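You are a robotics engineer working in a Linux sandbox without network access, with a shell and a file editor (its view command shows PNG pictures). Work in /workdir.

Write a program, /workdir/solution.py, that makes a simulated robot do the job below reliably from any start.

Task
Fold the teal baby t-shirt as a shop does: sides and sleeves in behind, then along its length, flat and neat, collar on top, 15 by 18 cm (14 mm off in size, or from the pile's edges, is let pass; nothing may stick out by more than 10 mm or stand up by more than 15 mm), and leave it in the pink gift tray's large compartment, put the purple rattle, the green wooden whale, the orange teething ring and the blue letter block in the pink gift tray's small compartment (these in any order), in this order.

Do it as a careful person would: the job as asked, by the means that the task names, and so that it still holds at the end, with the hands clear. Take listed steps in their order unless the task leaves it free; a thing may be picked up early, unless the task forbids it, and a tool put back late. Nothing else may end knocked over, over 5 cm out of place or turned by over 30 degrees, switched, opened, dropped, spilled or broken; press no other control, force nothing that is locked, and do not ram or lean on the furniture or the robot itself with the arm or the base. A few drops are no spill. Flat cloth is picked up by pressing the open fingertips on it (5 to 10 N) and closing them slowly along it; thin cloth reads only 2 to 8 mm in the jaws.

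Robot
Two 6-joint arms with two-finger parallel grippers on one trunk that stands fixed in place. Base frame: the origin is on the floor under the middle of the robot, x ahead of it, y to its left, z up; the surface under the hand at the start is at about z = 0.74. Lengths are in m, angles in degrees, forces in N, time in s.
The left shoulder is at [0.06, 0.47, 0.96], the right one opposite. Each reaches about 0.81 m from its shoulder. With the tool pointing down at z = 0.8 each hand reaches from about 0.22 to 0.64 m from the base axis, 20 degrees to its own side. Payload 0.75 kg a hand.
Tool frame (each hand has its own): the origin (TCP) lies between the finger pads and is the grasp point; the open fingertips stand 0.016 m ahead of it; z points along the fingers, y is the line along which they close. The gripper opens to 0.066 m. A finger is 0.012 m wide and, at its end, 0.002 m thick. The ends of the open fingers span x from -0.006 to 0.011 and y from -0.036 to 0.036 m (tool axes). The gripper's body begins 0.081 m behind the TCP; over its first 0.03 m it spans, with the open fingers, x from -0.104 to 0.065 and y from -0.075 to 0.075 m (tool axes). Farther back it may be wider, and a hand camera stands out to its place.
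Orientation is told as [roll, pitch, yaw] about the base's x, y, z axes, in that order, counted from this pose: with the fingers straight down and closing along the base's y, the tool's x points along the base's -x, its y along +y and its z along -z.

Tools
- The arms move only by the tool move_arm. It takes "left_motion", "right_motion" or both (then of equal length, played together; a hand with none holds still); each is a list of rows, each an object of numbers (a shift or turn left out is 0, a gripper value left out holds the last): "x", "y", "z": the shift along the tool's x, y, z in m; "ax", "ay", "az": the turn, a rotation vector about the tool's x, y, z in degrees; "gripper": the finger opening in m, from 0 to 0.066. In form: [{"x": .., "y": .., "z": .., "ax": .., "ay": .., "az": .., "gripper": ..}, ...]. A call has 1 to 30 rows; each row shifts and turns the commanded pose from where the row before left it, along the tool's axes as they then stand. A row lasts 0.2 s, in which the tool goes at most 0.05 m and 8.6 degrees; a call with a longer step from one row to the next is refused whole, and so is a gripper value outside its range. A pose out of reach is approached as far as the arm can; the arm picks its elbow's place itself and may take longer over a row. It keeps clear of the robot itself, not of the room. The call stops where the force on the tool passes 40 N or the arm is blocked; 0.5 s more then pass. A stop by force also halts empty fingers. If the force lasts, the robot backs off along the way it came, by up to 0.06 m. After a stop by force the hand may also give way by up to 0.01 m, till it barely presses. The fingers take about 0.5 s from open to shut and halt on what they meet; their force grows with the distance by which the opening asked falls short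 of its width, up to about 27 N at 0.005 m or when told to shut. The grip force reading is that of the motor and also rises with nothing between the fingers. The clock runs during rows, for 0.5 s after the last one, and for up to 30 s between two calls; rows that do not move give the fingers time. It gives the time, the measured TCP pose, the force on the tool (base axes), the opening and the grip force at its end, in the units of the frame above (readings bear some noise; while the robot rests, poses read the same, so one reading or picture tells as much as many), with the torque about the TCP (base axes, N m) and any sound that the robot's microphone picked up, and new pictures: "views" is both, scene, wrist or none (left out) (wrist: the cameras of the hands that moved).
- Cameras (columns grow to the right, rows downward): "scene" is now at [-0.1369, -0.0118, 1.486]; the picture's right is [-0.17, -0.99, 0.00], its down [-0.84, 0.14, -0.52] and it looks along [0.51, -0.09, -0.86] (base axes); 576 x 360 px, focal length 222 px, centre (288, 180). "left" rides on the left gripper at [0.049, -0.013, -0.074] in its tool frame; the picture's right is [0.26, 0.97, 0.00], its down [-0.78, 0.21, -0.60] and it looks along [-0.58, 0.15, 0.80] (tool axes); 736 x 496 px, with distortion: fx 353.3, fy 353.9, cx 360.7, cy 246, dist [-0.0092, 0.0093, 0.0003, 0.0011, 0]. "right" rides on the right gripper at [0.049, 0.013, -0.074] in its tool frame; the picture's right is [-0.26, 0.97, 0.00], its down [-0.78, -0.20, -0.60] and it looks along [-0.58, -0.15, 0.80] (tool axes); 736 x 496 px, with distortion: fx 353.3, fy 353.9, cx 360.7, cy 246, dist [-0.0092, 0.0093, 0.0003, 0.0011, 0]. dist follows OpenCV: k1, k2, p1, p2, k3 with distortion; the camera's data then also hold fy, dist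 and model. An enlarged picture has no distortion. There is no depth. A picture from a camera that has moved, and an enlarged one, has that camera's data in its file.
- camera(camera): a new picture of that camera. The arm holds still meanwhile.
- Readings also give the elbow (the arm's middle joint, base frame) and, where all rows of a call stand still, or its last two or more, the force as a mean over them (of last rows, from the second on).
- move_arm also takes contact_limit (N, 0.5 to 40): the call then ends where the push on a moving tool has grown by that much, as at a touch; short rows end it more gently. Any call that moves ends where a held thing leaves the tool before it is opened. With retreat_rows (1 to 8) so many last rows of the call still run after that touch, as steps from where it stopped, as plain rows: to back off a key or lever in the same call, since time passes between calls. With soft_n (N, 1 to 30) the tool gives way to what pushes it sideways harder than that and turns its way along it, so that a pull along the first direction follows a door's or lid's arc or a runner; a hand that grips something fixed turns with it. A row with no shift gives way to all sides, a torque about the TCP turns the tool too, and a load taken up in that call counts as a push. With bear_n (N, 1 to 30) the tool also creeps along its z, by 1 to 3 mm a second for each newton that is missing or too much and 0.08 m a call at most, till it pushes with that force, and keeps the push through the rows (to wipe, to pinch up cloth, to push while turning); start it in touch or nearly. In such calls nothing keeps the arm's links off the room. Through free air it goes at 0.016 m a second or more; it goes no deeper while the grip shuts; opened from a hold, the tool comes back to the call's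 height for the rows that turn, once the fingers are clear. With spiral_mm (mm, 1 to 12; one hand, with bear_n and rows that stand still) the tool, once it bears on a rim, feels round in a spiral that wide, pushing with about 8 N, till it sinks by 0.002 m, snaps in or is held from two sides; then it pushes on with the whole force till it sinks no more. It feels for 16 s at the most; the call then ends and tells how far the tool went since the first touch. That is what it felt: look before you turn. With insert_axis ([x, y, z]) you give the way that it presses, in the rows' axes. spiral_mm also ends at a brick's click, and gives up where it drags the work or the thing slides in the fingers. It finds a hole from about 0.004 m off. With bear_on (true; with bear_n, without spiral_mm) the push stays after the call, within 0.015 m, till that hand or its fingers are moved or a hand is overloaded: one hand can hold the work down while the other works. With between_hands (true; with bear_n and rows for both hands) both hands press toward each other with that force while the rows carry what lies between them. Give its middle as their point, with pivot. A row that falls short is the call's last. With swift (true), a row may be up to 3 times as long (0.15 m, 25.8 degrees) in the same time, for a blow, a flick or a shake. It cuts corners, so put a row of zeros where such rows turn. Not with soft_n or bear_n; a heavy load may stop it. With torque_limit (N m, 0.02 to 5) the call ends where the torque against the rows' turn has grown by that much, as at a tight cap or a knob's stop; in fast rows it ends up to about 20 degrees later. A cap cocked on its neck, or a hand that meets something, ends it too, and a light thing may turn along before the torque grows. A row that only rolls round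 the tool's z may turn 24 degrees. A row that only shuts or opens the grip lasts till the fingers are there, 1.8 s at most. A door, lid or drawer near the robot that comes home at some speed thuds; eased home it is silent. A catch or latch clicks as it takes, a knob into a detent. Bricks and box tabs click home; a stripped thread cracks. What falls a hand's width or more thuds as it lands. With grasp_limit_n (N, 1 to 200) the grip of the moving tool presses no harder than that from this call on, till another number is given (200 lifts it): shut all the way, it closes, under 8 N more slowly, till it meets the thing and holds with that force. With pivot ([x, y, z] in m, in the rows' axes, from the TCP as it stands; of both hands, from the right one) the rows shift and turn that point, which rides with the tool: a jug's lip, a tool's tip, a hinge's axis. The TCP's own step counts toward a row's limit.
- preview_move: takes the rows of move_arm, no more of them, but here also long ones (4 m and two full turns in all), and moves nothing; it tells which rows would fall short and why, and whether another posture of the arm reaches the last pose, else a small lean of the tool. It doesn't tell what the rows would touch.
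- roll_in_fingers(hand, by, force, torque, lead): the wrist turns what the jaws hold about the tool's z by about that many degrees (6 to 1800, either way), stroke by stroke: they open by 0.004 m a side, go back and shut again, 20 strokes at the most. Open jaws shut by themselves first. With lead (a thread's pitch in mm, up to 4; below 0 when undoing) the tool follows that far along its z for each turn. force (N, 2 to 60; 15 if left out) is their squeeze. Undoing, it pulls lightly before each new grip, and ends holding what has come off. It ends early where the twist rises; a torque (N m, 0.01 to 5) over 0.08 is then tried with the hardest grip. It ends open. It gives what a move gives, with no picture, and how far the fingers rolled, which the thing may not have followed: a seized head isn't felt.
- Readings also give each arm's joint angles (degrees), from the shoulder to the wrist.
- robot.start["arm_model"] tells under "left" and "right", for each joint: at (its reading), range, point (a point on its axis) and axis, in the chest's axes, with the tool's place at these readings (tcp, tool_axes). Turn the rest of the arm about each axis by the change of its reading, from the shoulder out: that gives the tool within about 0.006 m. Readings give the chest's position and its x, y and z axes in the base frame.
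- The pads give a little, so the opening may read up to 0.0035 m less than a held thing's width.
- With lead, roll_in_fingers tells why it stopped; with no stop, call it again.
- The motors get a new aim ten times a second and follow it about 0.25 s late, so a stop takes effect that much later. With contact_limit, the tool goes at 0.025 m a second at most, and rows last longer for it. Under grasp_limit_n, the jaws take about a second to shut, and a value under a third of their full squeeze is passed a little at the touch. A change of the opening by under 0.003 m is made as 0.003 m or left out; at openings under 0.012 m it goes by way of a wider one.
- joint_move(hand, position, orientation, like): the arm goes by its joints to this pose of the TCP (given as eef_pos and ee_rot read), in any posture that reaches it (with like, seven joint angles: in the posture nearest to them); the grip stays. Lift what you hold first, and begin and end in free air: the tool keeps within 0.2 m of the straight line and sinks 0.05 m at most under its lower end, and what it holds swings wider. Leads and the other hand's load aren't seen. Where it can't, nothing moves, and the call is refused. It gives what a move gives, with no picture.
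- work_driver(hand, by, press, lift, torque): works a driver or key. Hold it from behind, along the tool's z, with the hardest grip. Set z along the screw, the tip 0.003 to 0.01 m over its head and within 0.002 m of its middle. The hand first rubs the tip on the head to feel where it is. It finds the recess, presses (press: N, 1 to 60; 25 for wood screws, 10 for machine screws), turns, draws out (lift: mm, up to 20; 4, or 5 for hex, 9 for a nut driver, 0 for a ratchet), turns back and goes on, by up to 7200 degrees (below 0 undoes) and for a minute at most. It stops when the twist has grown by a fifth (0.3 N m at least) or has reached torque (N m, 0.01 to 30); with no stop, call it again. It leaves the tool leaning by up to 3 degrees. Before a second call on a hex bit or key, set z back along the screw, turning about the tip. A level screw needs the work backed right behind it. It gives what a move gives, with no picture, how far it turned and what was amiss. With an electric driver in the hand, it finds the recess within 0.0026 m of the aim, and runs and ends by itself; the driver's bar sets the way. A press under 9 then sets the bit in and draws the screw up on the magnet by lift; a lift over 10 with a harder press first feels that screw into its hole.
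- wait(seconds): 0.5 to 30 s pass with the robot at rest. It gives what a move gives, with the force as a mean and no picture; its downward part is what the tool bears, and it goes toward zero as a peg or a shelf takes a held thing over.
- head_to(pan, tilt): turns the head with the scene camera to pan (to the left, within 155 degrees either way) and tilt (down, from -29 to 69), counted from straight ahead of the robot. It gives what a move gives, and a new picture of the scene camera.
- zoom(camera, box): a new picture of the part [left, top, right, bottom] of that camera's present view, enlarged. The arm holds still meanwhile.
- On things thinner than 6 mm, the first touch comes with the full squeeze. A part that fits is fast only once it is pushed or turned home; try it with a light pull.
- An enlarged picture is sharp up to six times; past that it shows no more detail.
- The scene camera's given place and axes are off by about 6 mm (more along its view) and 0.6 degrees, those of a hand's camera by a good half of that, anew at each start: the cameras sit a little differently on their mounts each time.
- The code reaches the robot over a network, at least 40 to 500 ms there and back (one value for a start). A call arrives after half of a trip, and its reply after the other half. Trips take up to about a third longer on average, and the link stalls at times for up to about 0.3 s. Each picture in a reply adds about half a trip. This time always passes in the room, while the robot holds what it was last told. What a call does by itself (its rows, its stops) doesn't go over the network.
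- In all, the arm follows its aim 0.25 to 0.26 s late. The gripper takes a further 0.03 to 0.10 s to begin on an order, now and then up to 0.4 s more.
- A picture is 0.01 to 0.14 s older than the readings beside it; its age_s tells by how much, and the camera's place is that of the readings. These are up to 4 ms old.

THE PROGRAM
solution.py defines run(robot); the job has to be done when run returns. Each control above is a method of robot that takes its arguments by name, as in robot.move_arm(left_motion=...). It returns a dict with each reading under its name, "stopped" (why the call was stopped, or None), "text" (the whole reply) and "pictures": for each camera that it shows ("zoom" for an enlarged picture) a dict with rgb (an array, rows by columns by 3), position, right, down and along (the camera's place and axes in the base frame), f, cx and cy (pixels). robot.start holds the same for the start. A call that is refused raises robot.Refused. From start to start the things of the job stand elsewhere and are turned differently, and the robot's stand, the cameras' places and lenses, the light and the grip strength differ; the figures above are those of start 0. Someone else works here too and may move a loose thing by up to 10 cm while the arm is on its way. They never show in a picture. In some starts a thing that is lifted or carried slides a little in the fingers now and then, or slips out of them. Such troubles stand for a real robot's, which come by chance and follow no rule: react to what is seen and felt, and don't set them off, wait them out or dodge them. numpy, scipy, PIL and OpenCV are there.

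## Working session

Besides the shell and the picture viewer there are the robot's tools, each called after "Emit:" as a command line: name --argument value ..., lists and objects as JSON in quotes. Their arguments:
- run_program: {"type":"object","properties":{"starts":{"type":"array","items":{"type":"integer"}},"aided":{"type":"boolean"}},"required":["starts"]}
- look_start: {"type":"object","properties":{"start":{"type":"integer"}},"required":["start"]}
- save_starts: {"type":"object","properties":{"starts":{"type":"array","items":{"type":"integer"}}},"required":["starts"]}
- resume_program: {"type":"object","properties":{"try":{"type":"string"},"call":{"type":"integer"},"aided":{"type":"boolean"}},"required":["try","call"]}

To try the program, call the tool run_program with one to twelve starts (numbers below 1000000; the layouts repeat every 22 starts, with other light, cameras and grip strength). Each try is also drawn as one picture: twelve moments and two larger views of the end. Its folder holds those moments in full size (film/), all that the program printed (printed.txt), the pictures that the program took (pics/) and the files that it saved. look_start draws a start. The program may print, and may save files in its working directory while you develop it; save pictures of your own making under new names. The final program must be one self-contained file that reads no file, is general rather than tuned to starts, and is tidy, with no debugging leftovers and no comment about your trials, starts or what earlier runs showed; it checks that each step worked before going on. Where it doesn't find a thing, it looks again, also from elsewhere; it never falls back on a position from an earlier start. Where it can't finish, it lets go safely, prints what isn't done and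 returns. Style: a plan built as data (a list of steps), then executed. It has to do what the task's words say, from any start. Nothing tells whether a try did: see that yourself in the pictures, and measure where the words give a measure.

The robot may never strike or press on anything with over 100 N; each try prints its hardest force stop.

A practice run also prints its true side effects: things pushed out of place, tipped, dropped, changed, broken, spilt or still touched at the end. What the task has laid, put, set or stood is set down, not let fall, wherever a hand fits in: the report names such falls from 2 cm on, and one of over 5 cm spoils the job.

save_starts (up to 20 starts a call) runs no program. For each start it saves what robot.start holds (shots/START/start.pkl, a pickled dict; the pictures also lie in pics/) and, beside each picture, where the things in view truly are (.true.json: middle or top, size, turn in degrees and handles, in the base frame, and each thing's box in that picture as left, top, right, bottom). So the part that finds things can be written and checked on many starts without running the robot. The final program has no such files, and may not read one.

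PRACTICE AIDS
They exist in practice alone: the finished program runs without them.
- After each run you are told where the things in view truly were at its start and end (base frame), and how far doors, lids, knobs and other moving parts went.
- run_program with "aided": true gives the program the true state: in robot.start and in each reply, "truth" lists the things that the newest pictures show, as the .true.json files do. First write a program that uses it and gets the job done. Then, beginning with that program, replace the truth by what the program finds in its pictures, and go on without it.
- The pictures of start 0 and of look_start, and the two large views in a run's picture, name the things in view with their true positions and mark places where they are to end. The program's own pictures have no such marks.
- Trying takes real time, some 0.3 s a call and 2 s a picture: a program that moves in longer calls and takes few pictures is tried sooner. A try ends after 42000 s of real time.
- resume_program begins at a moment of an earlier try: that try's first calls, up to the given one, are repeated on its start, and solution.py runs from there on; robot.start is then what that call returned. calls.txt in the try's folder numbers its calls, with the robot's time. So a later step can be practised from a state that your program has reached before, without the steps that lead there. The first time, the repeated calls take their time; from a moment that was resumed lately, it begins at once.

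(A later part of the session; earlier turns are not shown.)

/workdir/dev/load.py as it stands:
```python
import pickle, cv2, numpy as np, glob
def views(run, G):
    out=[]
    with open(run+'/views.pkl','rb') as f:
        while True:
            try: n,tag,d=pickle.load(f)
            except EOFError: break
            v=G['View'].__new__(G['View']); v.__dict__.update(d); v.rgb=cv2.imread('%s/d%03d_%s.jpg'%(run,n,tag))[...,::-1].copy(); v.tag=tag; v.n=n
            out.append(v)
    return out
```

```bash
cd /workdir && cat dev/hm.py; python3 dev/hm.py 037_start200 037_start204 037_start206 037_start203 037_start212 037_start209
```

```text
import sys, pickle, cv2, numpy as np
sys.path.insert(0,'/workdir/dev')
from load import views
G={}; exec(open('/workdir/dev/core.py').read(),G)
def heightmap(vs, fr, ur=(-0.125,0.125), vr=(-0.1,0.1), res=0.0005):
    u=np.arange(*ur,res); v=np.arange(vr[1],vr[0],-res); U,V=np.meshgrid(u[::-1],v,indexing='ij')
    gs=[]
    for w in vs:
        g=cv2.cvtColor(w.rgb,cv2.COLOR_RGB2GRAY).astype(np.float32); hp=cv2.GaussianBlur(g,(0,0),0.8)-cv2.GaussianBlur(g,(0,0),4)
        ok=cv2.erode((w.rgb.max(-1)>75).astype(np.uint8),np.ones((7,7))).astype(np.float32); gs.append((hp,ok))
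    hs=np.arange(-0.002,0.05,0.001); vol=[]; cols=[]
    for h in hs:
        P=fr.carry(np.c_[U.ravel(),V.ravel(),np.full(U.size,h)]); ims=[]
        for w,(hp,ok) in zip(vs,gs):
            px=w.pixels(P).astype(np.float32).reshape(*U.shape,2)
            ims.append((cv2.remap(hp,px[...,0],px[...,1],1),cv2.remap(ok,px[...,0],px[...,1],1)))
            if w is vs[0]: cols.append(cv2.remap(w.rgb,px[...,0],px[...,1],1))
        B=lambda x: cv2.GaussianBlur(x,(0,0),7); s=0; n=1e-3
        for i in range(len(ims)):
            for j in range(i):
                (a,oa),(b,ob)=ims[i],ims[j]; o=oa*ob
                s=s+B(o)*B(a*b*o)/np.sqrt(B(a*a*o)*B(b*b*o)+1e-2); n=n+B(o)
        vol.append(s/(n+1))
    vol=np.array(vol); k=vol.argmax(0)
    col=np.take_along_axis(np.array(cols),cv2.medianBlur(k.astype(np.uint8),9)[None,...,None].astype(int),0)[0]
    return hs[k], vol.max(0), col, U, V
if __name__=='__main__':
    tiles=[]
    for run in sys.argv[1:]:
        run='/workdir/runs/'+run; vs=views(run,G); frames=[]
        with open(run+'/frames.pkl','rb') as f:
            try:
                while True: frames.append(pickle.load(f))
            except EOFError: pass
        for tag,*fr in frames:
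            w=[x for x in vs if x.tag.startswith(tag+'_')][-4:]
            H,S,col,U,V=heightmap(w,G['Frame'](*fr))
            im=cv2.applyColorMap(np.clip(H/0.04*255,0,255).astype(np.uint8),cv2.COLORMAP_JET); im[S<0.15]=0
            c=col.astype(int); cloth=((c[...,1]-c[...,0]>25)&(c[...,2]-c[...,0]>20))&(S>0.15)
            mid=(abs(V)<0.05)&(S>0.15)
            prof=[int(np.median(H[mid&(abs(U-u)<0.003)])*1000) if (mid&(abs(U-u)<0.003)).any() else -1 for u in np.arange(-0.1,0.1,0.01)]
            print(run[-12:],tag,'pct',np.round(np.percentile(H[cloth],[10,50,90,99])*1000),'profile',prof)
            t=np.hstack([col[...,::-1],im]).copy()
            for u in np.arange(-0.1,0.101,0.05): r=int((0.125-u)/0.0005); cv2.line(t,(0,r),(12,r),(255,255,255),1)
            cv2.putText(t,run[-12:]+' '+tag,(4,14),0,0.5,(0,0,0),2); tiles.append(t)
    while len(tiles)%2: tiles.append(0*tiles[0])
    cv2.imwrite('/workdir/tmp/a.png',np.vstack([np.hstack(tiles[i:i+2]) for i in range(0,len(tiles),2)]))
037_start200 top pct [16. 29. 41. 45.] profile [7, -2, 10, 15, 17, 19, 24, 28, 31, 32, 32, 31, 32, 34, 36, 34, 34, 40, 43, 32]
037_start204 top pct [14. 27. 38. 44.] profile [0, 4, 14, 17, 17, 19, 23, 26, 27, 32, 32, 33, 33, 36, 36, 36, 40, 39, 34, 26]
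037_start206 top pct [16. 25. 36. 42.] profile [3, -2, 11, 16, 16, 17, 19, 23, 25, 27, 27, 28, 30, 33, 37, 36, 34, 37, 34, 27]
037_start203 top pct [16. 27. 36. 41.] profile [1, 19, 2, 15, 18, 19, 20, 23, 26, 27, 28, 27, 28, 27, 28, 31, 34, 36, 38, 34]
037_start212 top pct [14. 28. 37. 44.] profile [6, 28, 1, 18, 19, 19, 20, 25, 27, 28, 31, 32, 33, 34, 36, 33, 33, 36, 39, 34]
037_start209 top pct [14. 28. 38. 41.] profile [-2, 1, 12, 16, 18, 20, 25, 27, 30, 31, 31, 31, 30, 34, 37, 37, 37, 38, 34, 19]
```

View /workdir/tmp/a.png

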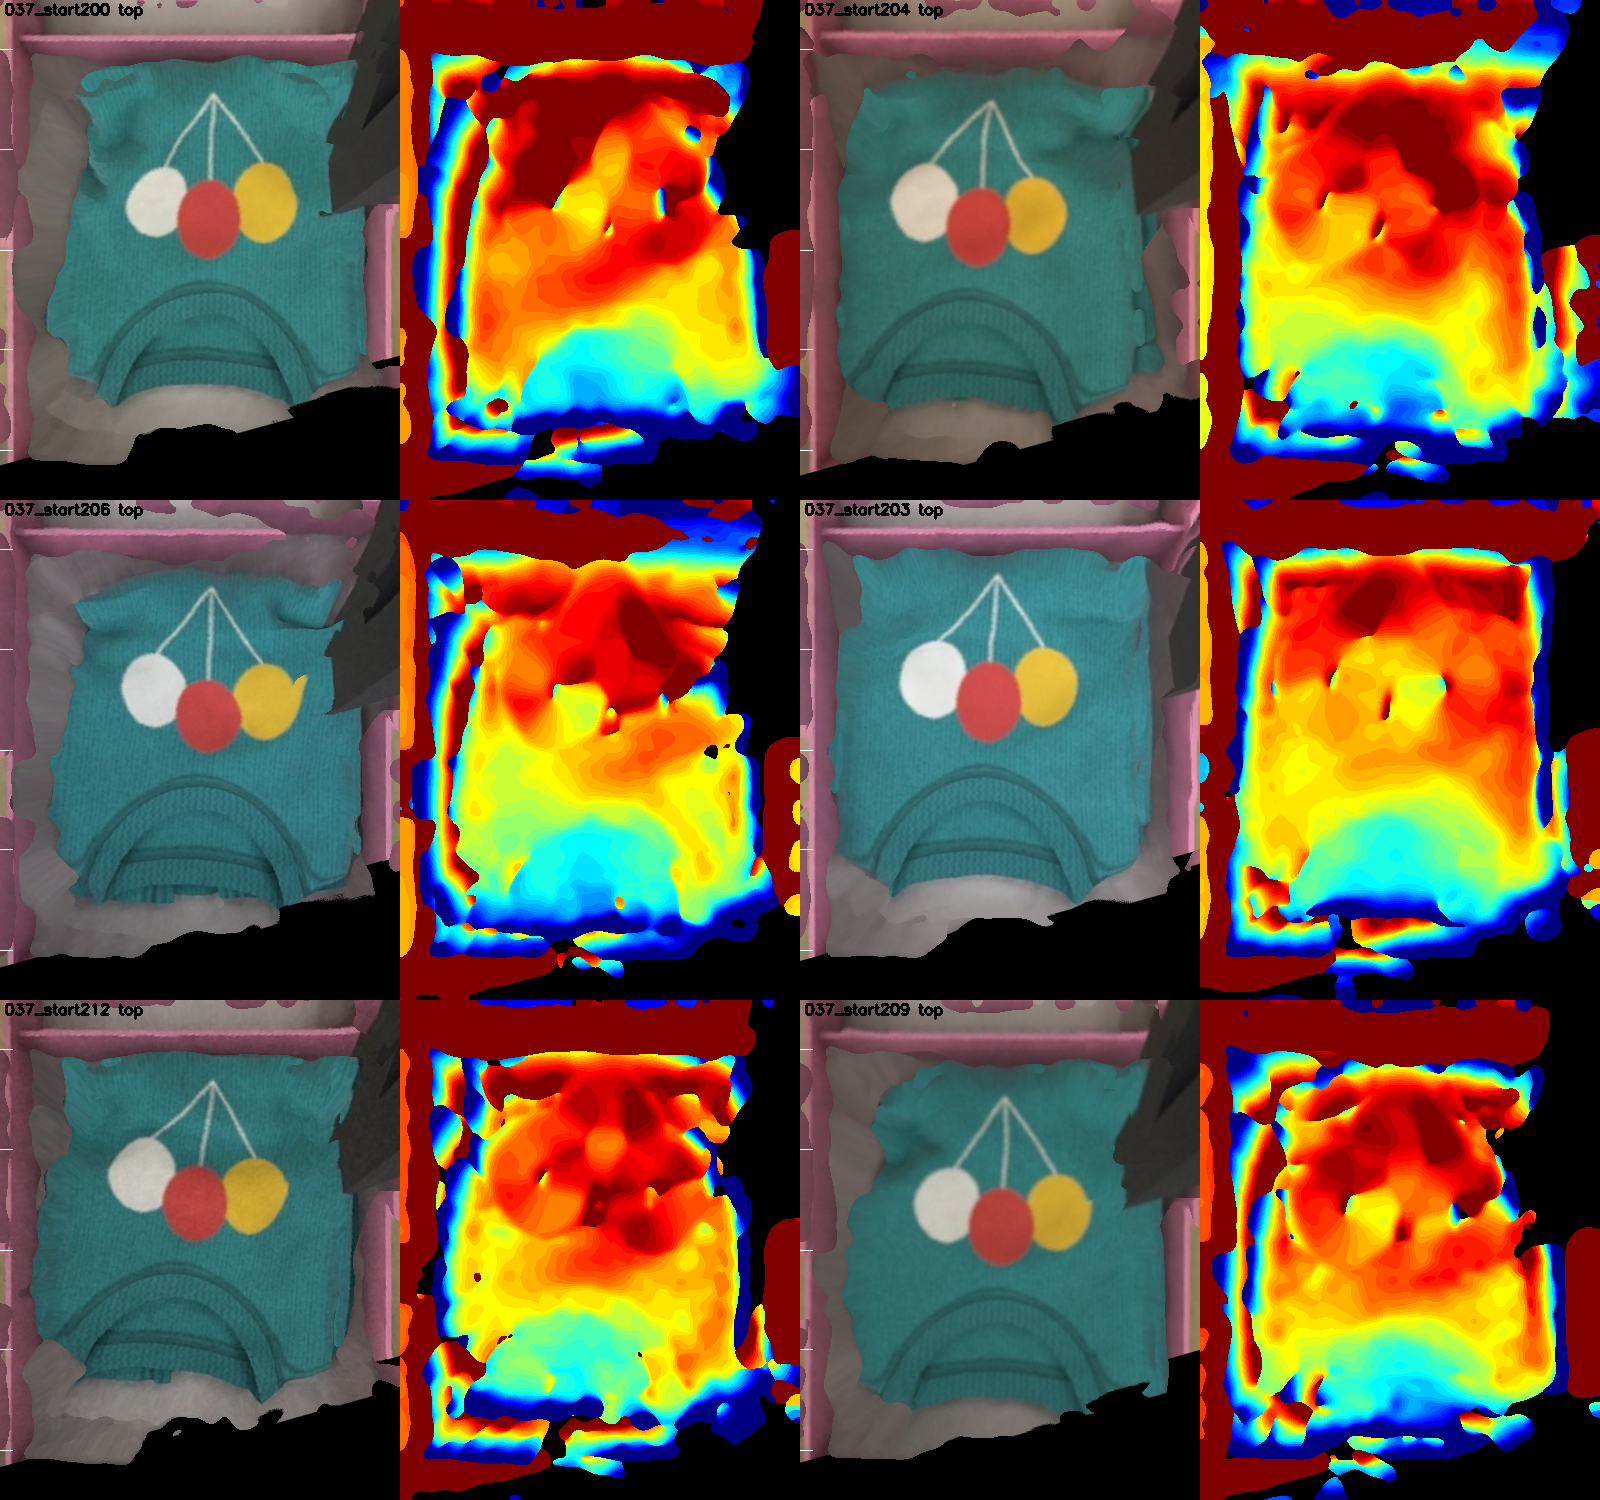

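```bash
cd /workdir && wc -l dev/core.py dev/things.py dev/cloth.py dev/job.py dev/x1.py && cat dev/mk.sh dev/final.sh && cat dev/job.py
```

```text
  534 dev/core.py
  142 dev/things.py
  233 dev/cloth.py
  703 dev/job.py
   32 dev/x1.py
 1644 total
#!/bin/bash
# usage: mk.sh [resume_folder calls] ; extra python for dev_setup in $EXTRA ; extra file in $X ; number of steps in $N
cd /workdir
cat dev/core.py dev/things.py dev/cloth.py dev/job.py $X | sed 's/^    job, undone = Job(Rig(robot)), \[\]/    undone = []/' > solution.py
if [ -n "$1" ]; then
cat >> solution.py <<G
def dev_setup(robot):
    job, purpose = load_job(robot, '$1_start%d' % start_no(), $2); plan = PLAN[[s.purpose for s in PLAN].index(purpose):]
G
else
cat >> solution.py <<G
def dev_setup(robot):
    job, plan = Job(Rig(robot)), PLAN; job.rig.robot = Counting(robot)
G
fi
cat >> solution.py <<G
    $EXTRA
    return job, plan[:$N]
G
python3 -m pyflakes solution.py 2>/dev/null; python3 -c "import ast;ast.parse(open('solution.py').read())"
#!/bin/bash
cd /workdir
cat dev/core.py dev/things.py dev/cloth.py dev/job.py | sed '/^#dbg{/,/^#dbg}/d' | grep -v '#dbg' | python3 -c "
import sys,re
s=re.sub(r'\n{4,}','\n\n\n',sys.stdin.read()).rstrip()+'\n'
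open('${1:-solution.py}','w').write(s)"
python3 -c "exec(open('${1:-solution.py}').read())"


# ---------------------------------------------------------------- the work

HEAD_TILT = 52
ATTEMPTS = 4
PACK_LENGTH = 0.18

# Where the things are brought so that both hands reach them.
FOLD_STATION = {"left": Frame(0.31, -0.071, 22), "right": Frame(0.301, 0.071, -9)}
PACK_STATION = Frame(0.287, 0.0, -2)
TRAY_FOR_TOYS = Frame(0.33, 0.07, 0)
TRAY_LANE = -0.345


@dataclass
class Job:
    """What is known of the work so far. The frames are as last seen."""
    rig: Rig
    attempt: int = 0                            # at the present step
    agreement: tuple = (0.0,)                   # of each picture of the survey with all others
    folds: dict = field(default_factory=dict)   # side: line of its fold
    toys: dict = field(default_factory=dict)    # toy: frame
    shirt: Frame = None
    pack: Frame = None
    tray: Frame = None
    home: Frame = None                          # where the tray belongs


# Places over the shirt from which the left hand's camera sees its outline: u, v, height, heading, tilt.
SURVEY = [(0.03, 0.19, 0.19, -40, 0), (0.03, 0.0, 0.13, 5, 0), (0.15, 0.09, 0.09, -30, 0),
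          (0.21, 0.19, 0.11, -95, 0), (0.17, 0.0, 0.11, -50, 22)]


def survey(job):
    """Look at the flat shirt with all cameras, to learn how the arms and cameras truly stand."""
    rig = job.rig
    rig.turn_head(0, HEAD_TILT)
    park(rig, HANDS, OPEN)
    shirt = job.shirt = find_shirt(rig, {})
    scene_views = [rig.look(shirt.at(0.17, 0), 0.65)]
    hand_views = {hand: [] for hand in HANDS}
    for hand in HANDS:
        for u, v, height, heading, tilt in SURVEY:
            tip = shirt.at(u, v * SIDE[hand], height)
            tip[0] = max(tip[0], 0.28)
            rig.go({hand: rig.arms[hand].leaned(tip, orient(heading * SIDE[hand], tilt))}, step=0.04, rest=1)
            hand_views[hand].append(rig.look_with(hand))
        park(rig, [hand])
    scene_views.append(rig.look(shirt.at(0.17, 0), 0.65))
    job.agreement = rig.calibrate(scene_views, hand_views, shirt)


def cameras_agree(job):
    return min(job.agreement) > 0.5 and np.mean(job.agreement) > 0.85


# ---- the tray

def note_tray(job, tray):
    """Take note of the tray's frame. Once it is known, its ends keep their meaning."""
    job.tray = end_for_end(tray) if job.tray and abs(wrap(tray.angle - job.tray.angle)) > 90 else tray
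    job.home = job.home or job.tray
    return job.tray


def find_tray(job):
    for view in search(job.rig, job.tray.at(0.06, 0) if job.tray else vec(0.48, -0.3, TABLE), 0.7):
        tray, share = locate_tray(view)
        job.rig.keep(view, 'tray'); job.rig.note('tray', tray, round(share, 2), job.rig.thing('large compartment'))  #dbg
        if share > 0.5:
            return note_tray(job, tray)
    raise Failure("the tray is not to be seen")


def follow_tray(job):
    """The tray's frame while the hands hide a part of it."""
    view = job.rig.look(job.tray.at(0.06, 0), 0.7)
    tray, share = locate_tray(view)
    job.rig.keep(view, 'ftray'); job.rig.note('ftray', tray, round(share, 2), 'was', job.tray)  #dbg
    return note_tray(job, tray) if share > 0.35 else job.tray


def drag_tray(job, goal, within=0.012, beyond=0.0):
    """Take the tray by its right wall and slide it to the goal; with beyond, round by that far beyond it."""
    rig, arm = job.rig, job.rig.arms["right"]

    def pose(at):
        return {"right": arm.level(at.at(0.04, -0.0935, 0.03), at.angle)}

    for _ in range(3):
        tray = find_tray(job)
        if tray.near(goal, within, 4):
            return
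        lower(rig, pose(tray), [0.055, 0.032], 0.03)
        if follow_tray(job).near(tray, 0.01, 4):
            rig.go(pose(tray), step=0.01)
            rig.jaws(["right"], [0.015, 0.0, 0.0], grasp_limit_n=15)
            if 0.001 < rig.opening("right") < 0.008:
                sides = (goal.local(tray.origin)[1], 0) if beyond else ()
                way = [tray, *[Frame(*goal.at(beyond, v)[:2], goal.angle) for v in sides], goal]
                rig.go(*[pose(a.toward(b, k)) for a, b in zip(way, way[1:]) for k in (1 / 3, 2 / 3, 1)],
                       step=0.016, spin=3)
                rig.settle(["right"], 0.003, (1, 1, 0), 1)
                job.tray = goal
            rig.jaws(["right"], [0.024, 0.024], grasp_limit_n=200)
        withdraw(rig, ["right"])
    find_tray(job)


def tray_is_aside(job):
    return find_tray(job).carry(TRAY_OUTLINE)[:, 1].max() < TRAY_LANE + 0.13


def move_tray_aside(job):
    if find_tray(job).carry(TRAY_OUTLINE)[:, 1].max() > TRAY_LANE + 0.105:
        drag_tray(job, Frame(np.clip(job.tray.origin[0], 0.36, 0.5), TRAY_LANE, 0))


def bring_tray_to_toys(job):
    drag_tray(job, TRAY_FOR_TOYS)
#dbg{
    rig, tray = job.rig, job.tray
    for u, v in ((0.02, 0.0), (-0.005, 0.015), (-0.03, -0.01)):
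        rig.go({'left': rig.arms['left'].leaned(tray.at(u, v, 0.2), orient(tray.angle, -20))}, step=0.04, rest=1, opening=OPEN); rig.snap_hand('top', 'left')
    rig.snap('side', tray.at(0, 0), 0.35); rig.shirt_truth(tray)
    park(rig, ['left'])
    with open('frames.pkl', 'ab') as f: pickle.dump(('top', *tray.origin[:2], tray.angle), f)
#dbg}


def tray_is_by_toys(job):
    return find_tray(job).near(TRAY_FOR_TOYS, 0.025, 8)


def return_tray(job):
    if job.home:
        drag_tray(job, job.home, 0.015)


def tray_is_home(job):
    return job.home is None or find_tray(job).near(job.home, 0.03, 8)


# ---- the shirt

FOLD_AT = vec(0.03, 0.24)           # where along the shirt a side fold is measured: by the hem, by the sleeve
HALF_WIDTH = vec(0.062, 0.072)      # to aim at there; the folds give a little when the pack is lifted, most at the hem
BEND = vec(0.014, 0.021)            # cloth that the fold's bend takes up there

# The way of the hem to the shoulders: u, height, share of the skew. Its top sets where the fold falls.
HEM_WAY = [(0.15, 0.168, 0), (0.21, 0.162, 0), (0.279, 0.125, -0.4), (0.329, 0.07, -0.8), (0.352, 0.026, -1)]

# Skew and roll of the hands for pinching an end of the cloth, the preferred ones first.
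HEM_STANCES = [(0, 8), (8, 8), (16, 8), (24, 8)]
FOLD_STANCES = [(8, 15), (16, 15), (16, 11), (16, 7), (16, 3)]


def bring_shirt(job, goal, spots):
    for within in (0.012, 0.018, 0.025):
        job.shirt = find_shirt(job.rig, job.folds)
        if job.shirt.near(goal, within, 4):
            return job.shirt
        slide(job.rig, job.shirt, goal, spots)
    raise Failure("the shirt does not slide to its place")


def fold_side(job, hand):
    """Fold a side with its sleeve onto the back: this hand takes the cuff, the other one the seam by the hem."""
    rig, side, other = job.rig, SIDE[hand], OTHER[hand]
    if job.folds:
        beside_flap = 2 * np.polyval(job.folds[-side], 0.07) - 0.139
        shirt = bring_shirt(job, FOLD_STATION[hand], {other: (0.07, -side * beside_flap, 0.005, 90 * side),
                                                      hand: (0.25, 0.1 * side, 0.005, -45 * side)})
        shirt, line = measure_fold(rig, shirt, job.folds, -side)
        job.folds[-side] = job.folds[-side] if line is None else line
        wanted = HALF_WIDTH + np.clip(HALF_WIDTH - np.polyval(job.folds[-side], FOLD_AT), -0.003, 0.003)
    else:
        shirt = bring_shirt(job, FOLD_STATION[hand], {h: (0.19, 0.09 * SIDE[h], 0.004, -45 * SIDE[h]) for h in HANDS})
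        wanted = HALF_WIDTH
    depth = 0.016 + 0.003 * job.attempt
    grasps, pinched = {}, {}
    for h, (u, v), skew in ((other, (0.018, 0.1356), 0), (hand, (0.229, 0.197), 32)):
        out = unit(shirt.angle + side * (90 + skew))
        point = shirt.at(u, side * v, 0.002) - out * depth
        axes = rolled(orient(shirt.angle + side * skew), out, 8)
        grasps[h] = point, out, rig.arms[h].leaned(point + 0.01 * out, axes, shirt.angle)[1]
        pinched[h] = shirt.local(point)

    def ends(high, short=(0, 0)):
        (hem_u, hem_v), (cuff_u, cuff_v) = pinched[other], pinched[hand]
        across, high = 2 * wanted + BEND + short, high + (0.006 if job.folds else 0)
        seam = shirt.at(hem_u, side * across[0] - hem_v, 0.018 + high)
        cuff = shirt.at(cuff_u, side * across[1] - cuff_v, 0.013 + high)
        return {other: (seam, rolled(rig.arms[other].level(seam, shirt.angle)[1], side * shirt.v, -25)),
                hand: rig.arms[hand].level(cuff, shirt.angle - 32 * side, 42, 0.012)}

    pinch(rig, grasps, depth + 0.007, 6, lambda: confirm_shirt(rig, shirt, job.folds))
    carry_over(rig, ends(0.016, (0.012, 0.018)), {other: 0.93, hand: 0.83 if job.folds else 0.78})
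    shirt = job.shirt = measure_fold(rig, shirt, job.folds, side)[0]
    rig.note('wanted', wanted, 'miss', [np.round([m @ shirt.u * 1000, m @ shirt.v * side * 1000]) for m in [pose[0] - rig.where(h)[0] for h, pose in ends(0).items()]])  #dbg
    rig.go(ends(0.016), step=0.008)
    rig.settle(HANDS, 0.003, (1, 1, 0), 1)
    rig.go(ends(0), step=0.008)
    rig.jaws(HANDS, [0.012, 0.016, 0.016])
    withdraw(rig, HANDS)


def side_is_folded(job, hand):
    job.shirt, line = measure_fold(job.rig, job.shirt, job.folds, SIDE[hand])
    job.rig.shirt_truth(job.shirt)  #dbg
    if line is None or not np.all(abs(np.polyval(line, FOLD_AT) - HALF_WIDTH) < 0.03):
        return False
    job.folds[SIDE[hand]] = line
    return True


def facing(rig, frame, u, v, height, skew=0.0, roll=0.0):
    """Poses of both hands side by side at u, closing along u. With a skew they close toward the near corners."""
    poses = {}
    for hand in HANDS:
        heading = frame.angle - (90 + skew) * SIDE[hand]
        axes = rolled(orient(heading, 30), unit(heading - 90 * SIDE[hand]), roll)
        poses[hand] = rig.arms[hand].leaned(frame.at(u, v + 0.045 * SIDE[hand], height), axes, frame.angle, give=0.015)
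    return poses


def pinch_near_end(job, frame, v, depth, height, stances, confirm):
    """Pinch up the near end of the cloth with both hands, in the first stance that keeps them off the robot."""
    rig, depth = job.rig, depth + 0.003 * job.attempt
    for skew, roll in stances:
        if all(rig.arms[hand].has_room(pose, 0.003 * job.attempt)
               for hand, pose in facing(rig, frame, depth / 2 - 0.005, v, height, skew, roll).items()):
            break
    grasps = {hand: (tip, -unit(frame.angle - skew * SIDE[hand]), axes)
              for hand, (tip, axes) in facing(rig, frame, depth, v, height, skew, roll).items()}
    pinch(rig, grasps, depth + 0.008, 7, confirm)
    rig.note('skew', skew, roll)  #dbg
    return skew


def fold_length(job):
    """Take the hem at both sides and lay it on the shoulders."""
    rig, shirt = job.rig, find_shirt(job.rig, job.folds)
    job.pack = Frame(*shirt.at(0.175, 0)[:2], shirt.angle)
    hem, shoulders = np.polyval(job.folds[1] - job.folds[-1], [0.01, 0.33]) / 2
    skew = pinch_near_end(job, shirt, hem, 0.022, 0.008, HEM_STANCES, lambda: confirm_shirt(rig, shirt, job.folds))
    rig.go(facing(rig, shirt, 0.025, hem, 0.09, skew), step=0.012)
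    shirt = follow_shirt(rig, shirt, job.folds, 0.13)
    job.pack = Frame(*shirt.at(0.175, 0)[:2], shirt.angle)
    rig.go(*[facing(rig, shirt, u, shoulders + 0.001, height, skew * share) for u, height, share in HEM_WAY],
           step=0.014)
    check_hold(rig, HANDS)
    rig.settle(HANDS, 0.003, (1, 1, 0), 1)
    rig.snap('laid', shirt.at(0.27, 0), 0.4); rig.shirt_truth(shirt)  #dbg
    rig.jaws(HANDS, [0.014, 0.03, 0.03])
    rig.go({hand: rig.arms[hand].leaned(tip + vec(0, 0.015 * SIDE[hand], 0.07), axes, give=0.015)
            for hand in HANDS for tip, axes in [rig.arms[hand].aim]}, step=0.02)
    park(rig, HANDS)


def find_pack(job):
    """Find the folded shirt on the table. Returns its length."""
    for view in search(job.rig, job.pack.at(0.09, 0), 0.7):
        middle = cloth_middle(view)
        if middle is not None:
            guess = Frame(*(middle - PACK_LENGTH / 2 * job.pack.u)[:2], job.pack.angle)
            view = job.rig.look(middle, 0.45)
            job.pack, length = measure_pack(view, guess, TABLE + 0.008)
            job.rig.keep(view, 'pack'); job.rig.note('pack', job.pack, 'len %.3f' % length); job.rig.shirt_truth(job.pack)  #dbg
            return length
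    raise Failure("the folded shirt is not to be seen")


def is_a_pack(job):
    return job.pack is not None and find_pack(job) < PACK_LENGTH + 0.045


def bring_pack(job):
    """Slide the folded shirt close to the robot. Returns its length."""
    for _ in range(4):
        length = find_pack(job)
        if inside(job.tray.local(job.pack.at(length / 2, 0)), TRAY_OUTLINE)[0] > 0:
            raise Failure("the shirt lies on the tray, but not as it should")
        if job.pack.near(PACK_STATION, 0.012, 6):
            return length
        slide(job.rig, job.pack, PACK_STATION, {"left": (0.08, 0.012, 0.014, -45)})
        job.pack = PACK_STATION
    raise Failure("the folded shirt does not slide to its place")


# The way of the pack's folded end over the rim and down into the tray: u, height, share of the skew.
TO_THE_RIM = [(-0.13, 0.115, 0), (-0.06, 0.115, 0.25), (-0.015, 0.1, 0.5), (0.022, 0.074, 0.8)]
DOWN_IN = [(0.048, 0.048, 1), (0.066, 0.031, 1)]
END_SKEW = -16


def lay_in(job):
    """Roll the pack over the tray's near wall by its folded end, so that it lies in the tray with the collar on top."""
    rig, length = job.rig, bring_pack(job)
    drag_tray(job, Frame(*job.pack.at(length + 0.112, 0)[:2], job.pack.angle), 0.008, 0.025)
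    length, pack = find_pack(job), job.pack

    def confirm():
        if not follow_tray(job).near(Frame(*pack.at(length + 0.112, 0)[:2], pack.angle), 0.018, 8):
            raise Failure("the tray does not stand right behind the shirt")

    skew = pinch_near_end(job, pack, 0, 0.024, 0.011, FOLD_STANCES, confirm)
    rig.go(facing(rig, pack, 0.02, 0, 0.05, skew), facing(rig, pack, 0.07, 0, 0.11), step=0.012)
< truncated lines 344-415 >
...t have to be free of toys.
SHIRT_SPACE = [*[station.carry(SHIRT) for station in FOLD_STATION.values()],
               PACK_STATION.carry(rectangle(0, PACK_LENGTH + 0.36, 0.125))]
TRAY_SPACE = [TRAY_FOR_TOYS.carry(rectangle(-0.123, 0.239, 0.108))]


def footprint(toy, frame):
    return hull(frame.carry(toy.shapes[0])[:, :2])


def ground(job, frame):
    """The height of what a toy lies on at this place."""
    return sum(height for room, height in COMPARTMENTS if inside(job.tray.local(frame.origin), room)[0] > 0)


def locate_toy(job, view, toy):
    frame, share = locate(view, toy)
    return locate(view, toy, ground(job, frame)) if frame and ground(job, frame) else (frame, share)


def find_toy(job, toy):
    """Look for a toy with the scene camera, and with the left hand's where the robot or the tray hides it."""
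    rig = job.rig
    last = job.toys[toy].origin if toy in job.toys else vec(0.45, 0.35, TABLE)
    for view in search(rig, last, 0.8):
        frame, _ = locate(view, toy)
        if frame:
            view = rig.look(frame.origin, 0.3)
            job.toys[toy] = locate_toy(job, view, toy)[0] or frame
            rig.keep(view, toy.name.split()[-1]); rig.note(toy.name, job.toys[toy], rig.thing(toy.name))  #dbg
            return
    for x, y in ((0.27, 0.5), (0.27, 0.36), (0.27, 0.22), (0.27, 0.08), (0.45, 0.08), (0.6, 0.15), (0.58, 0.4)):
        rig.go({"left": rig.arms["left"].leaned(vec(x, y, TABLE + 0.13), orient(0, -25))},
               opening=OPEN, step=0.04, rest=1)
        frame, _ = locate_toy(job, rig.look_with("left"), toy)
        if frame:
            job.toys[toy] = frame
            return
    raise Failure(f"the {toy.name} is not to be seen")


def jaw_opening(toy):
    return min(OPEN, toy.width + 0.024)


def grip_pose(toy, frame, axes, opening, floor):
    """The pose in which the fingers flank the toy's middle and stay off the ground."""
    middle = toy.shapes[0][:, 2].mean()
    height = max(toy.grip, 0.002 + abs(axes[2, 1]) * opening / 2 + abs(axes[2, 0]) * 0.008)
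    return frame.at(0, 0, floor + middle) + axes[:, 2] * (middle - height) / -axes[2, 2], axes


def choose_grip(job, toy):
    """The most upright pose in reach for gripping the toy, with the fingers clear of the other toys and the walls."""
    arm, opening, frame, tray = job.rig.arms["left"], jaw_opening(toy), job.toys[toy], job.tray
    floor, azimuth, options = ground(job, frame), bearing(frame.origin - arm.shoulder), []
    others = [footprint(other, seen) for other, seen in job.toys.items() if other is not toy]
    borders = [(outline, np.sign(inside(frame.origin[:2], outline)[0]))
               for outline in (tray.carry(LARGE)[:, :2], tray.carry(SMALL)[:, :2])] + [(other, -1) for other in others]
    for heading, skew, lean in product(frame.angle + np.arange(0, 360, toy.period),
                                       (0, -20, 20) if toy.period > 45 else (0,), range(0, 49, 3)):
        twist = abs(wrap(heading - azimuth))
        for toward in {azimuth, 180, heading + skew, heading + skew + 180} if twist < 115 else ():
            axes = turn(np.radians(lean) * unit(toward - 90)) @ orient(heading + skew)
            pose = grip_pose(toy, frame, axes, opening, floor)
            fingers = [(pose[0] + side * (opening / 2 + 0.004) * axes[:, 1])[:2] for side in (1, -1)]
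            crowding = max(0.014 - min((sign * inside(fingers, outline)).min() for outline, sign in borders), 0)
            cost = max(lean, 3 * lean - 66) + abs(skew) + 90 * abs(axes[2, 1]) + 3000 * crowding + twist / 15
            if not floor or crowding < 0.01:
                options.append((cost, pose))
    for _, pose in sorted(options, key=lambda option: option[0]):
        if arm.reaches(pose) and arm.has_room(pose) and job.rig.can_reach("left", pose):
            return pose
    raise Failure(f"the fingers do not get at the {toy.name}")


def check_grip(rig, toy):
    if not 0.55 * toy.width < rig.opening("left") < toy.width + 0.01:
        raise Failure(f"the hand does not hold the {toy.name}")


def pick(job, toy):
    """Grip a toy and lift it a little. Returns the tool's pitch along the toy."""
    rig, arm = job.rig, job.rig.arms["left"]
    pose = choose_grip(job, toy)
    for _ in range(4):
        tip, axes = pose
        hover = tip + 0.03 * UP - 0.045 * axes[:, 2]
        if arm.has_room((hover + 0.025 * axes[:, 0], axes)):
            hover = hover + 0.025 * axes[:, 0]
        hover[0] = max(hover[0], OVERHANG + 0.03)
        rig.go({"left": arm.leaned(hover + 0.04 * UP, axes)}, {"left": arm.leaned(hover, axes)},
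               opening=OPEN, step=0.04, rest=1)
        view = rig.look_with("left")
        frame, share = locate_toy(job, view, toy)
        rig.keep(view, 'hover'); rig.note('hover', frame, round(share, 2))  #dbg
        if frame is None:
            raise Failure(f"the {toy.name} is no longer where it was")
        job.toys[toy] = frame
        pose = choose_grip(job, toy)
        if share > 0.6 and np.linalg.norm(pose[0] - tip) < 0.015:
            break
    tip, axes = pose
    rig.note('grip lean', rig.lean(axes), 'roll %.0f' % np.degrees(axes[2, 1]))  #dbg
    rig.go({"left": (tip - 0.04 * axes[:, 2], axes)}, opening=jaw_opening(toy), step=0.02)
    rig.settle(["left"], 0.002, (1, 1, 0), 1)
    rig.go({"left": pose}, step=0.008)
    rig.settle(["left"], 0.003, tries=1)
    rig.jaws(["left"], [toy.width + 0.006, 0.0, 0.0], grasp_limit_n=20)
    rig.untrim(["left"])
    tip = tip + vec(max(OVERHANG + 0.01 - footprint(toy, frame)[:, 0].min(), 0), 0, 0)
    rig.go(*[{"left": arm.leaned(tip + height * UP, axes)} for height in (0.004, 0.03)], step=0.015)
    rig.snap_hand('held', 'left')  #dbg
    check_grip(rig, toy)
    return np.degrees(np.arcsin(-axes[2, 0]))


def carry(job, toy, frame, pitch, by_way_of=()):
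    """Carry the gripped toy over the points until it is above the frame. Returns the pose for setting it down."""
    rig, arm, floor = job.rig, job.rig.arms["left"], ground(job, frame)
    axes = arm.leaned(frame.at(0, 0, floor + toy.grip), orient(frame.angle, pitch))[1]
    pose = grip_pose(toy, frame, axes, toy.width, floor)
    way = [arm.aim, *[(point, axes) for point in by_way_of], pose]
    rig.go(*[{"left": arm.leaned(vec(*point[:2], pose[0][2] + 0.08), turned)} for point, turned in way], step=0.025)
    rig.settle(["left"], 0.002, (1, 1, 0), 2)
    rig.snap('over', pose[0], 0.3)  #dbg
    check_grip(rig, toy)
    return pose


def set_down(job, toy, pose):
    """Lower the toy until it rests, let go and lift the hand, a little outward as the joints draw it inward."""
    rig, arm, (tip, axes) = job.rig, job.rig.arms["left"], pose
    for height in (0.03, 0.012, 0.0):
        rig.go({"left": (tip + height * UP, axes)}, step=0.01)
        miss = rig.where("left")[0] - arm.aim[0]
        if miss[2] > 0.014:
            raise Failure(f"the {toy.name} has met something on its way down")
        arm.trim = np.clip(arm.trim - miss * (0.6, 0.6, 0), -0.012, 0.012)
    rig.settle(["left"], 0.002, (0, 0, 1), 1)
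    rig.snap_hand('down', 'left')  #dbg
    rig.jaws(["left"], [min(OPEN, rig.opening("left") + 0.012)] * 2, grasp_limit_n=200)
    clear = tip - 0.03 * axes[:, 2] + 0.007 * unit(bearing(tip - arm.shoulder))
    rig.go(*[{"left": arm.leaned(clear + height * UP, axes)} for height in (0.0, 0.07)], step=0.015)
    rig.untrim(["left"])


def set_aside(job, toy, pitch):
    """Set the gripped toy down in the nearest place left of the work space that is well clear of the other toys."""
    def cost(spot):
        room = min(-inside(spot[:2], footprint(other, seen))[0] for other, seen in job.toys.items() if other is not toy)
        return np.linalg.norm(spot - job.toys[toy].origin) - 20 * min(room, 0.07)

    spots = [vec(x, y, TABLE) for x in np.arange(0.33, 0.54, 0.02) for y in np.arange(0.33, 0.52, 0.02)]
    frame = Frame(*min(spots, key=cost)[:2], 0)
    set_down(job, toy, carry(job, toy, frame, pitch))
    job.toys[toy] = frame


def toys_within(job, space):
    """Look at all toys. Returns those that lie in the space or at its edge."""
    for toy in TOYS:
        find_toy(job, toy)
    return [toy for toy in TOYS
            if any(inside(footprint(toy, job.toys[toy]), outline[:, :2]).max() > -0.012 for outline in space)]


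def clear_toys(job, space):
    for toy in toys_within(job, space):
        set_aside(job, toy, pick(job, toy))
    park(job.rig, ["left"])


def is_clear(job, space):
    return not toys_within(job, space)


def is_stowed(job, toy):
    """Whether the scene camera shows the toy down in the small compartment."""
    tray = find_tray(job)
    view = job.rig.look(tray.at(0.166, 0), 0.3)
    job.rig.keep(view, 'stowed'); job.rig.note(job.rig.thing(toy.name))  #dbg
    pixels = blob(view, toy)
    return pixels is not None and inside(tray.local(view.points(pixels.mean(0), TABLE + 0.02)), SMALL)[0] > 0.004


def stow(job, toy):
    """Put a toy in its place in the small compartment, with a new grip on the way if the first one is too slanted."""
    find_tray(job)
    find_toy(job, toy)
    pitch = pick(job, toy)
    if not -20 < pitch < 35:
        set_aside(job, toy, pitch)
        pitch = pick(job, toy)
    way = [] if ground(job, job.toys[toy]) else [job.tray.at(toy.place[0], 0.16)]
    for _ in range(3):
        tray = job.tray
        place = Frame(*tray.at(*toy.place)[:2], tray.angle)
        pose, way = carry(job, toy, place, np.clip(pitch, 0, 15), way), []
        if follow_tray(job).near(tray, 0.006, 3):
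            break
    set_down(job, toy, pose)
    job.toys[toy] = place
    park(job.rig, ["left"])


def is_set_down(job, toy):
    """As is_stowed, but a toy that has slipped into the compartment is first to be taken up and given its place."""
    return is_stowed(job, toy) and toy in job.toys and ground(job, job.toys[toy]) == FLOOR


def stow_missing(job):
    for toy in TOYS:
        if not is_stowed(job, toy):
            stow(job, toy)


def all_stowed(job):
    return all(is_stowed(job, toy) for toy in TOYS)


# ---------------------------------------------------------------- the plan

@dataclass
class Step:
    purpose: str
    action: object
    check: object           # looks whether the action has worked
    arguments: tuple = ()
    vital: bool = True      # the later steps build on it
    always: bool = False    # it is done even after a vital step has failed


PLAN = [
    Step("survey the flat shirt", survey, cameras_agree),
    Step("move the tray aside", move_tray_aside, tray_is_aside),
    Step("clear the toys from around the shirt", clear_toys, is_clear, (SHIRT_SPACE,), vital=False),
    Step("fold the left side and sleeve in", fold_side, side_is_folded, ("left",)),
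    Step("fold the right side and sleeve in", fold_side, side_is_folded, ("right",)),
    Step("fold the shirt along its length", fold_length, is_a_pack),
    Step("lay the shirt in the large compartment, collar on top", lay_in, lies_in_tray),
    Step("tuck in what sticks out of the pack", tuck_in, is_neat, vital=False),
    Step("clear the toys from the tray's way", clear_toys, is_clear, (TRAY_SPACE,), vital=False),
    Step("bring the tray to the toys", bring_tray_to_toys, tray_is_by_toys),
    *[Step(f"put the {toy.name} in the small compartment", stow, is_set_down, (toy,), vital=False) for toy in TOYS],
    Step("make sure that all toys are in", stow_missing, all_stowed, vital=False),
    Step("put the tray back", return_tray, tray_is_home, always=True),
]


def let_go(rig):
    """Take what the hands hold back the way it came, open them and take them away."""
    if any(map(rig.holds, HANDS)) and rig.trail:
        rig.go(*rig.trail[::-1], may_stop=True)
    working = [hand for hand in HANDS if rig.where(hand)[0][2] < 0.95 or abs(rig.where(hand)[0][1]) < 0.4]
    for hand in working:
        if rig.arms[hand].shut:
            rig.jaws([hand], [min(OPEN, rig.opening(hand) + 0.016)] * 2, grasp_limit_n=200, may_stop=True)
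    if working:
        withdraw(rig, working)


def attempt(job, purpose, action, *arguments):
    """The action's result, or None if it has failed."""
    try:
        return action(*arguments) or None
    except (Failure, job.rig.robot.Refused, ValueError) as trouble:
        print(f"Trying to {purpose}: {trouble}")
        job.rig.note('FAILED', repr(trouble))  #dbg
        return None


def carry_out(job, step):
    """Do a step and check it, afresh where it has not worked. Returns whether it is done."""
    for job.attempt in range(ATTEMPTS):
        job.rig.note('STEP', step.purpose, job.attempt); save_job(job, step.purpose)  #dbg
        attempt(job, step.purpose, step.action, job, *step.arguments)
        attempt(job, "take the hands away", let_go, job.rig)
        if attempt(job, "check the step", step.check, job, *step.arguments):
            return True
        print(f"Not yet done: {step.purpose}")
    return False


def run(robot):
    job, undone = Job(Rig(robot)), []
    job, PLAN = dev_setup(robot)  #dbg
    for step in PLAN:
        blocked = any(earlier.vital for earlier in undone) and not step.always
        if blocked or not carry_out(job, step):
            undone.append(step)
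    print("Not done: " + "; ".join(step.purpose for step in undone) if undone else "All steps are done.")
#dbg{
def save_job(job, purpose):
    rig = job.rig
    F = lambda f: f and (*f.origin[:2], f.angle)
    state = dict(purpose=purpose, reply={k: v for k, v in rig.reply.items() if k not in ('pictures', 'truth')}, arms={h: dict(a.__dict__) for h, a in rig.arms.items()}, scene_errors=rig.scene_errors,
                 folds=job.folds, toys={t.name: F(f) for t, f in job.toys.items()}, frames={k: F(getattr(job, k)) for k in ('shirt', 'pack', 'tray', 'home')}, calls=CALLS[0])
    with open('job.pkl', 'ab') as f: pickle.dump(state, f)
    rig.note('CALL', CALLS[0])
CALLS = [0]
class Counting:
    def __init__(self, robot): self.__dict__['robot'] = robot
    def __getattr__(self, name):
        v = getattr(self.robot, name)
        if name in ('start', 'Refused'): return v
        def call(**kw):
            CALLS[0] += 1
            return v(**kw)
        return call
def load_job(robot, folder, calls):
    with open('/workdir/runs/%s/job.pkl' % folder, 'rb') as f:
        while True:
            st = pickle.load(f)
            if st['calls'] == calls: break
    rig = Rig.__new__(Rig); rig.robot = Counting(robot); rig.reply = st['reply']; rig.scene_errors = st['scene_errors']; CALLS[0] = calls
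    rig.arms = {}
    for h, d in st['arms'].items(): rig.arms[h] = Arm.__new__(Arm); rig.arms[h].shut = False; rig.arms[h].__dict__.update(d)
    rig.t0 = time.time(); rig.count = 0; rig.truth = None; rig.trail = []
    rig.turn_head(0, HEAD_TILT)
    job = Job(rig, 0, (1.0,), st['folds'], {t: Frame(*st['toys'][t.name]) for t in TOYS if t.name in st['toys']}, **{k: f and Frame(*f) for k, f in st['frames'].items()})
    return job, st['purpose']
#dbg}
```

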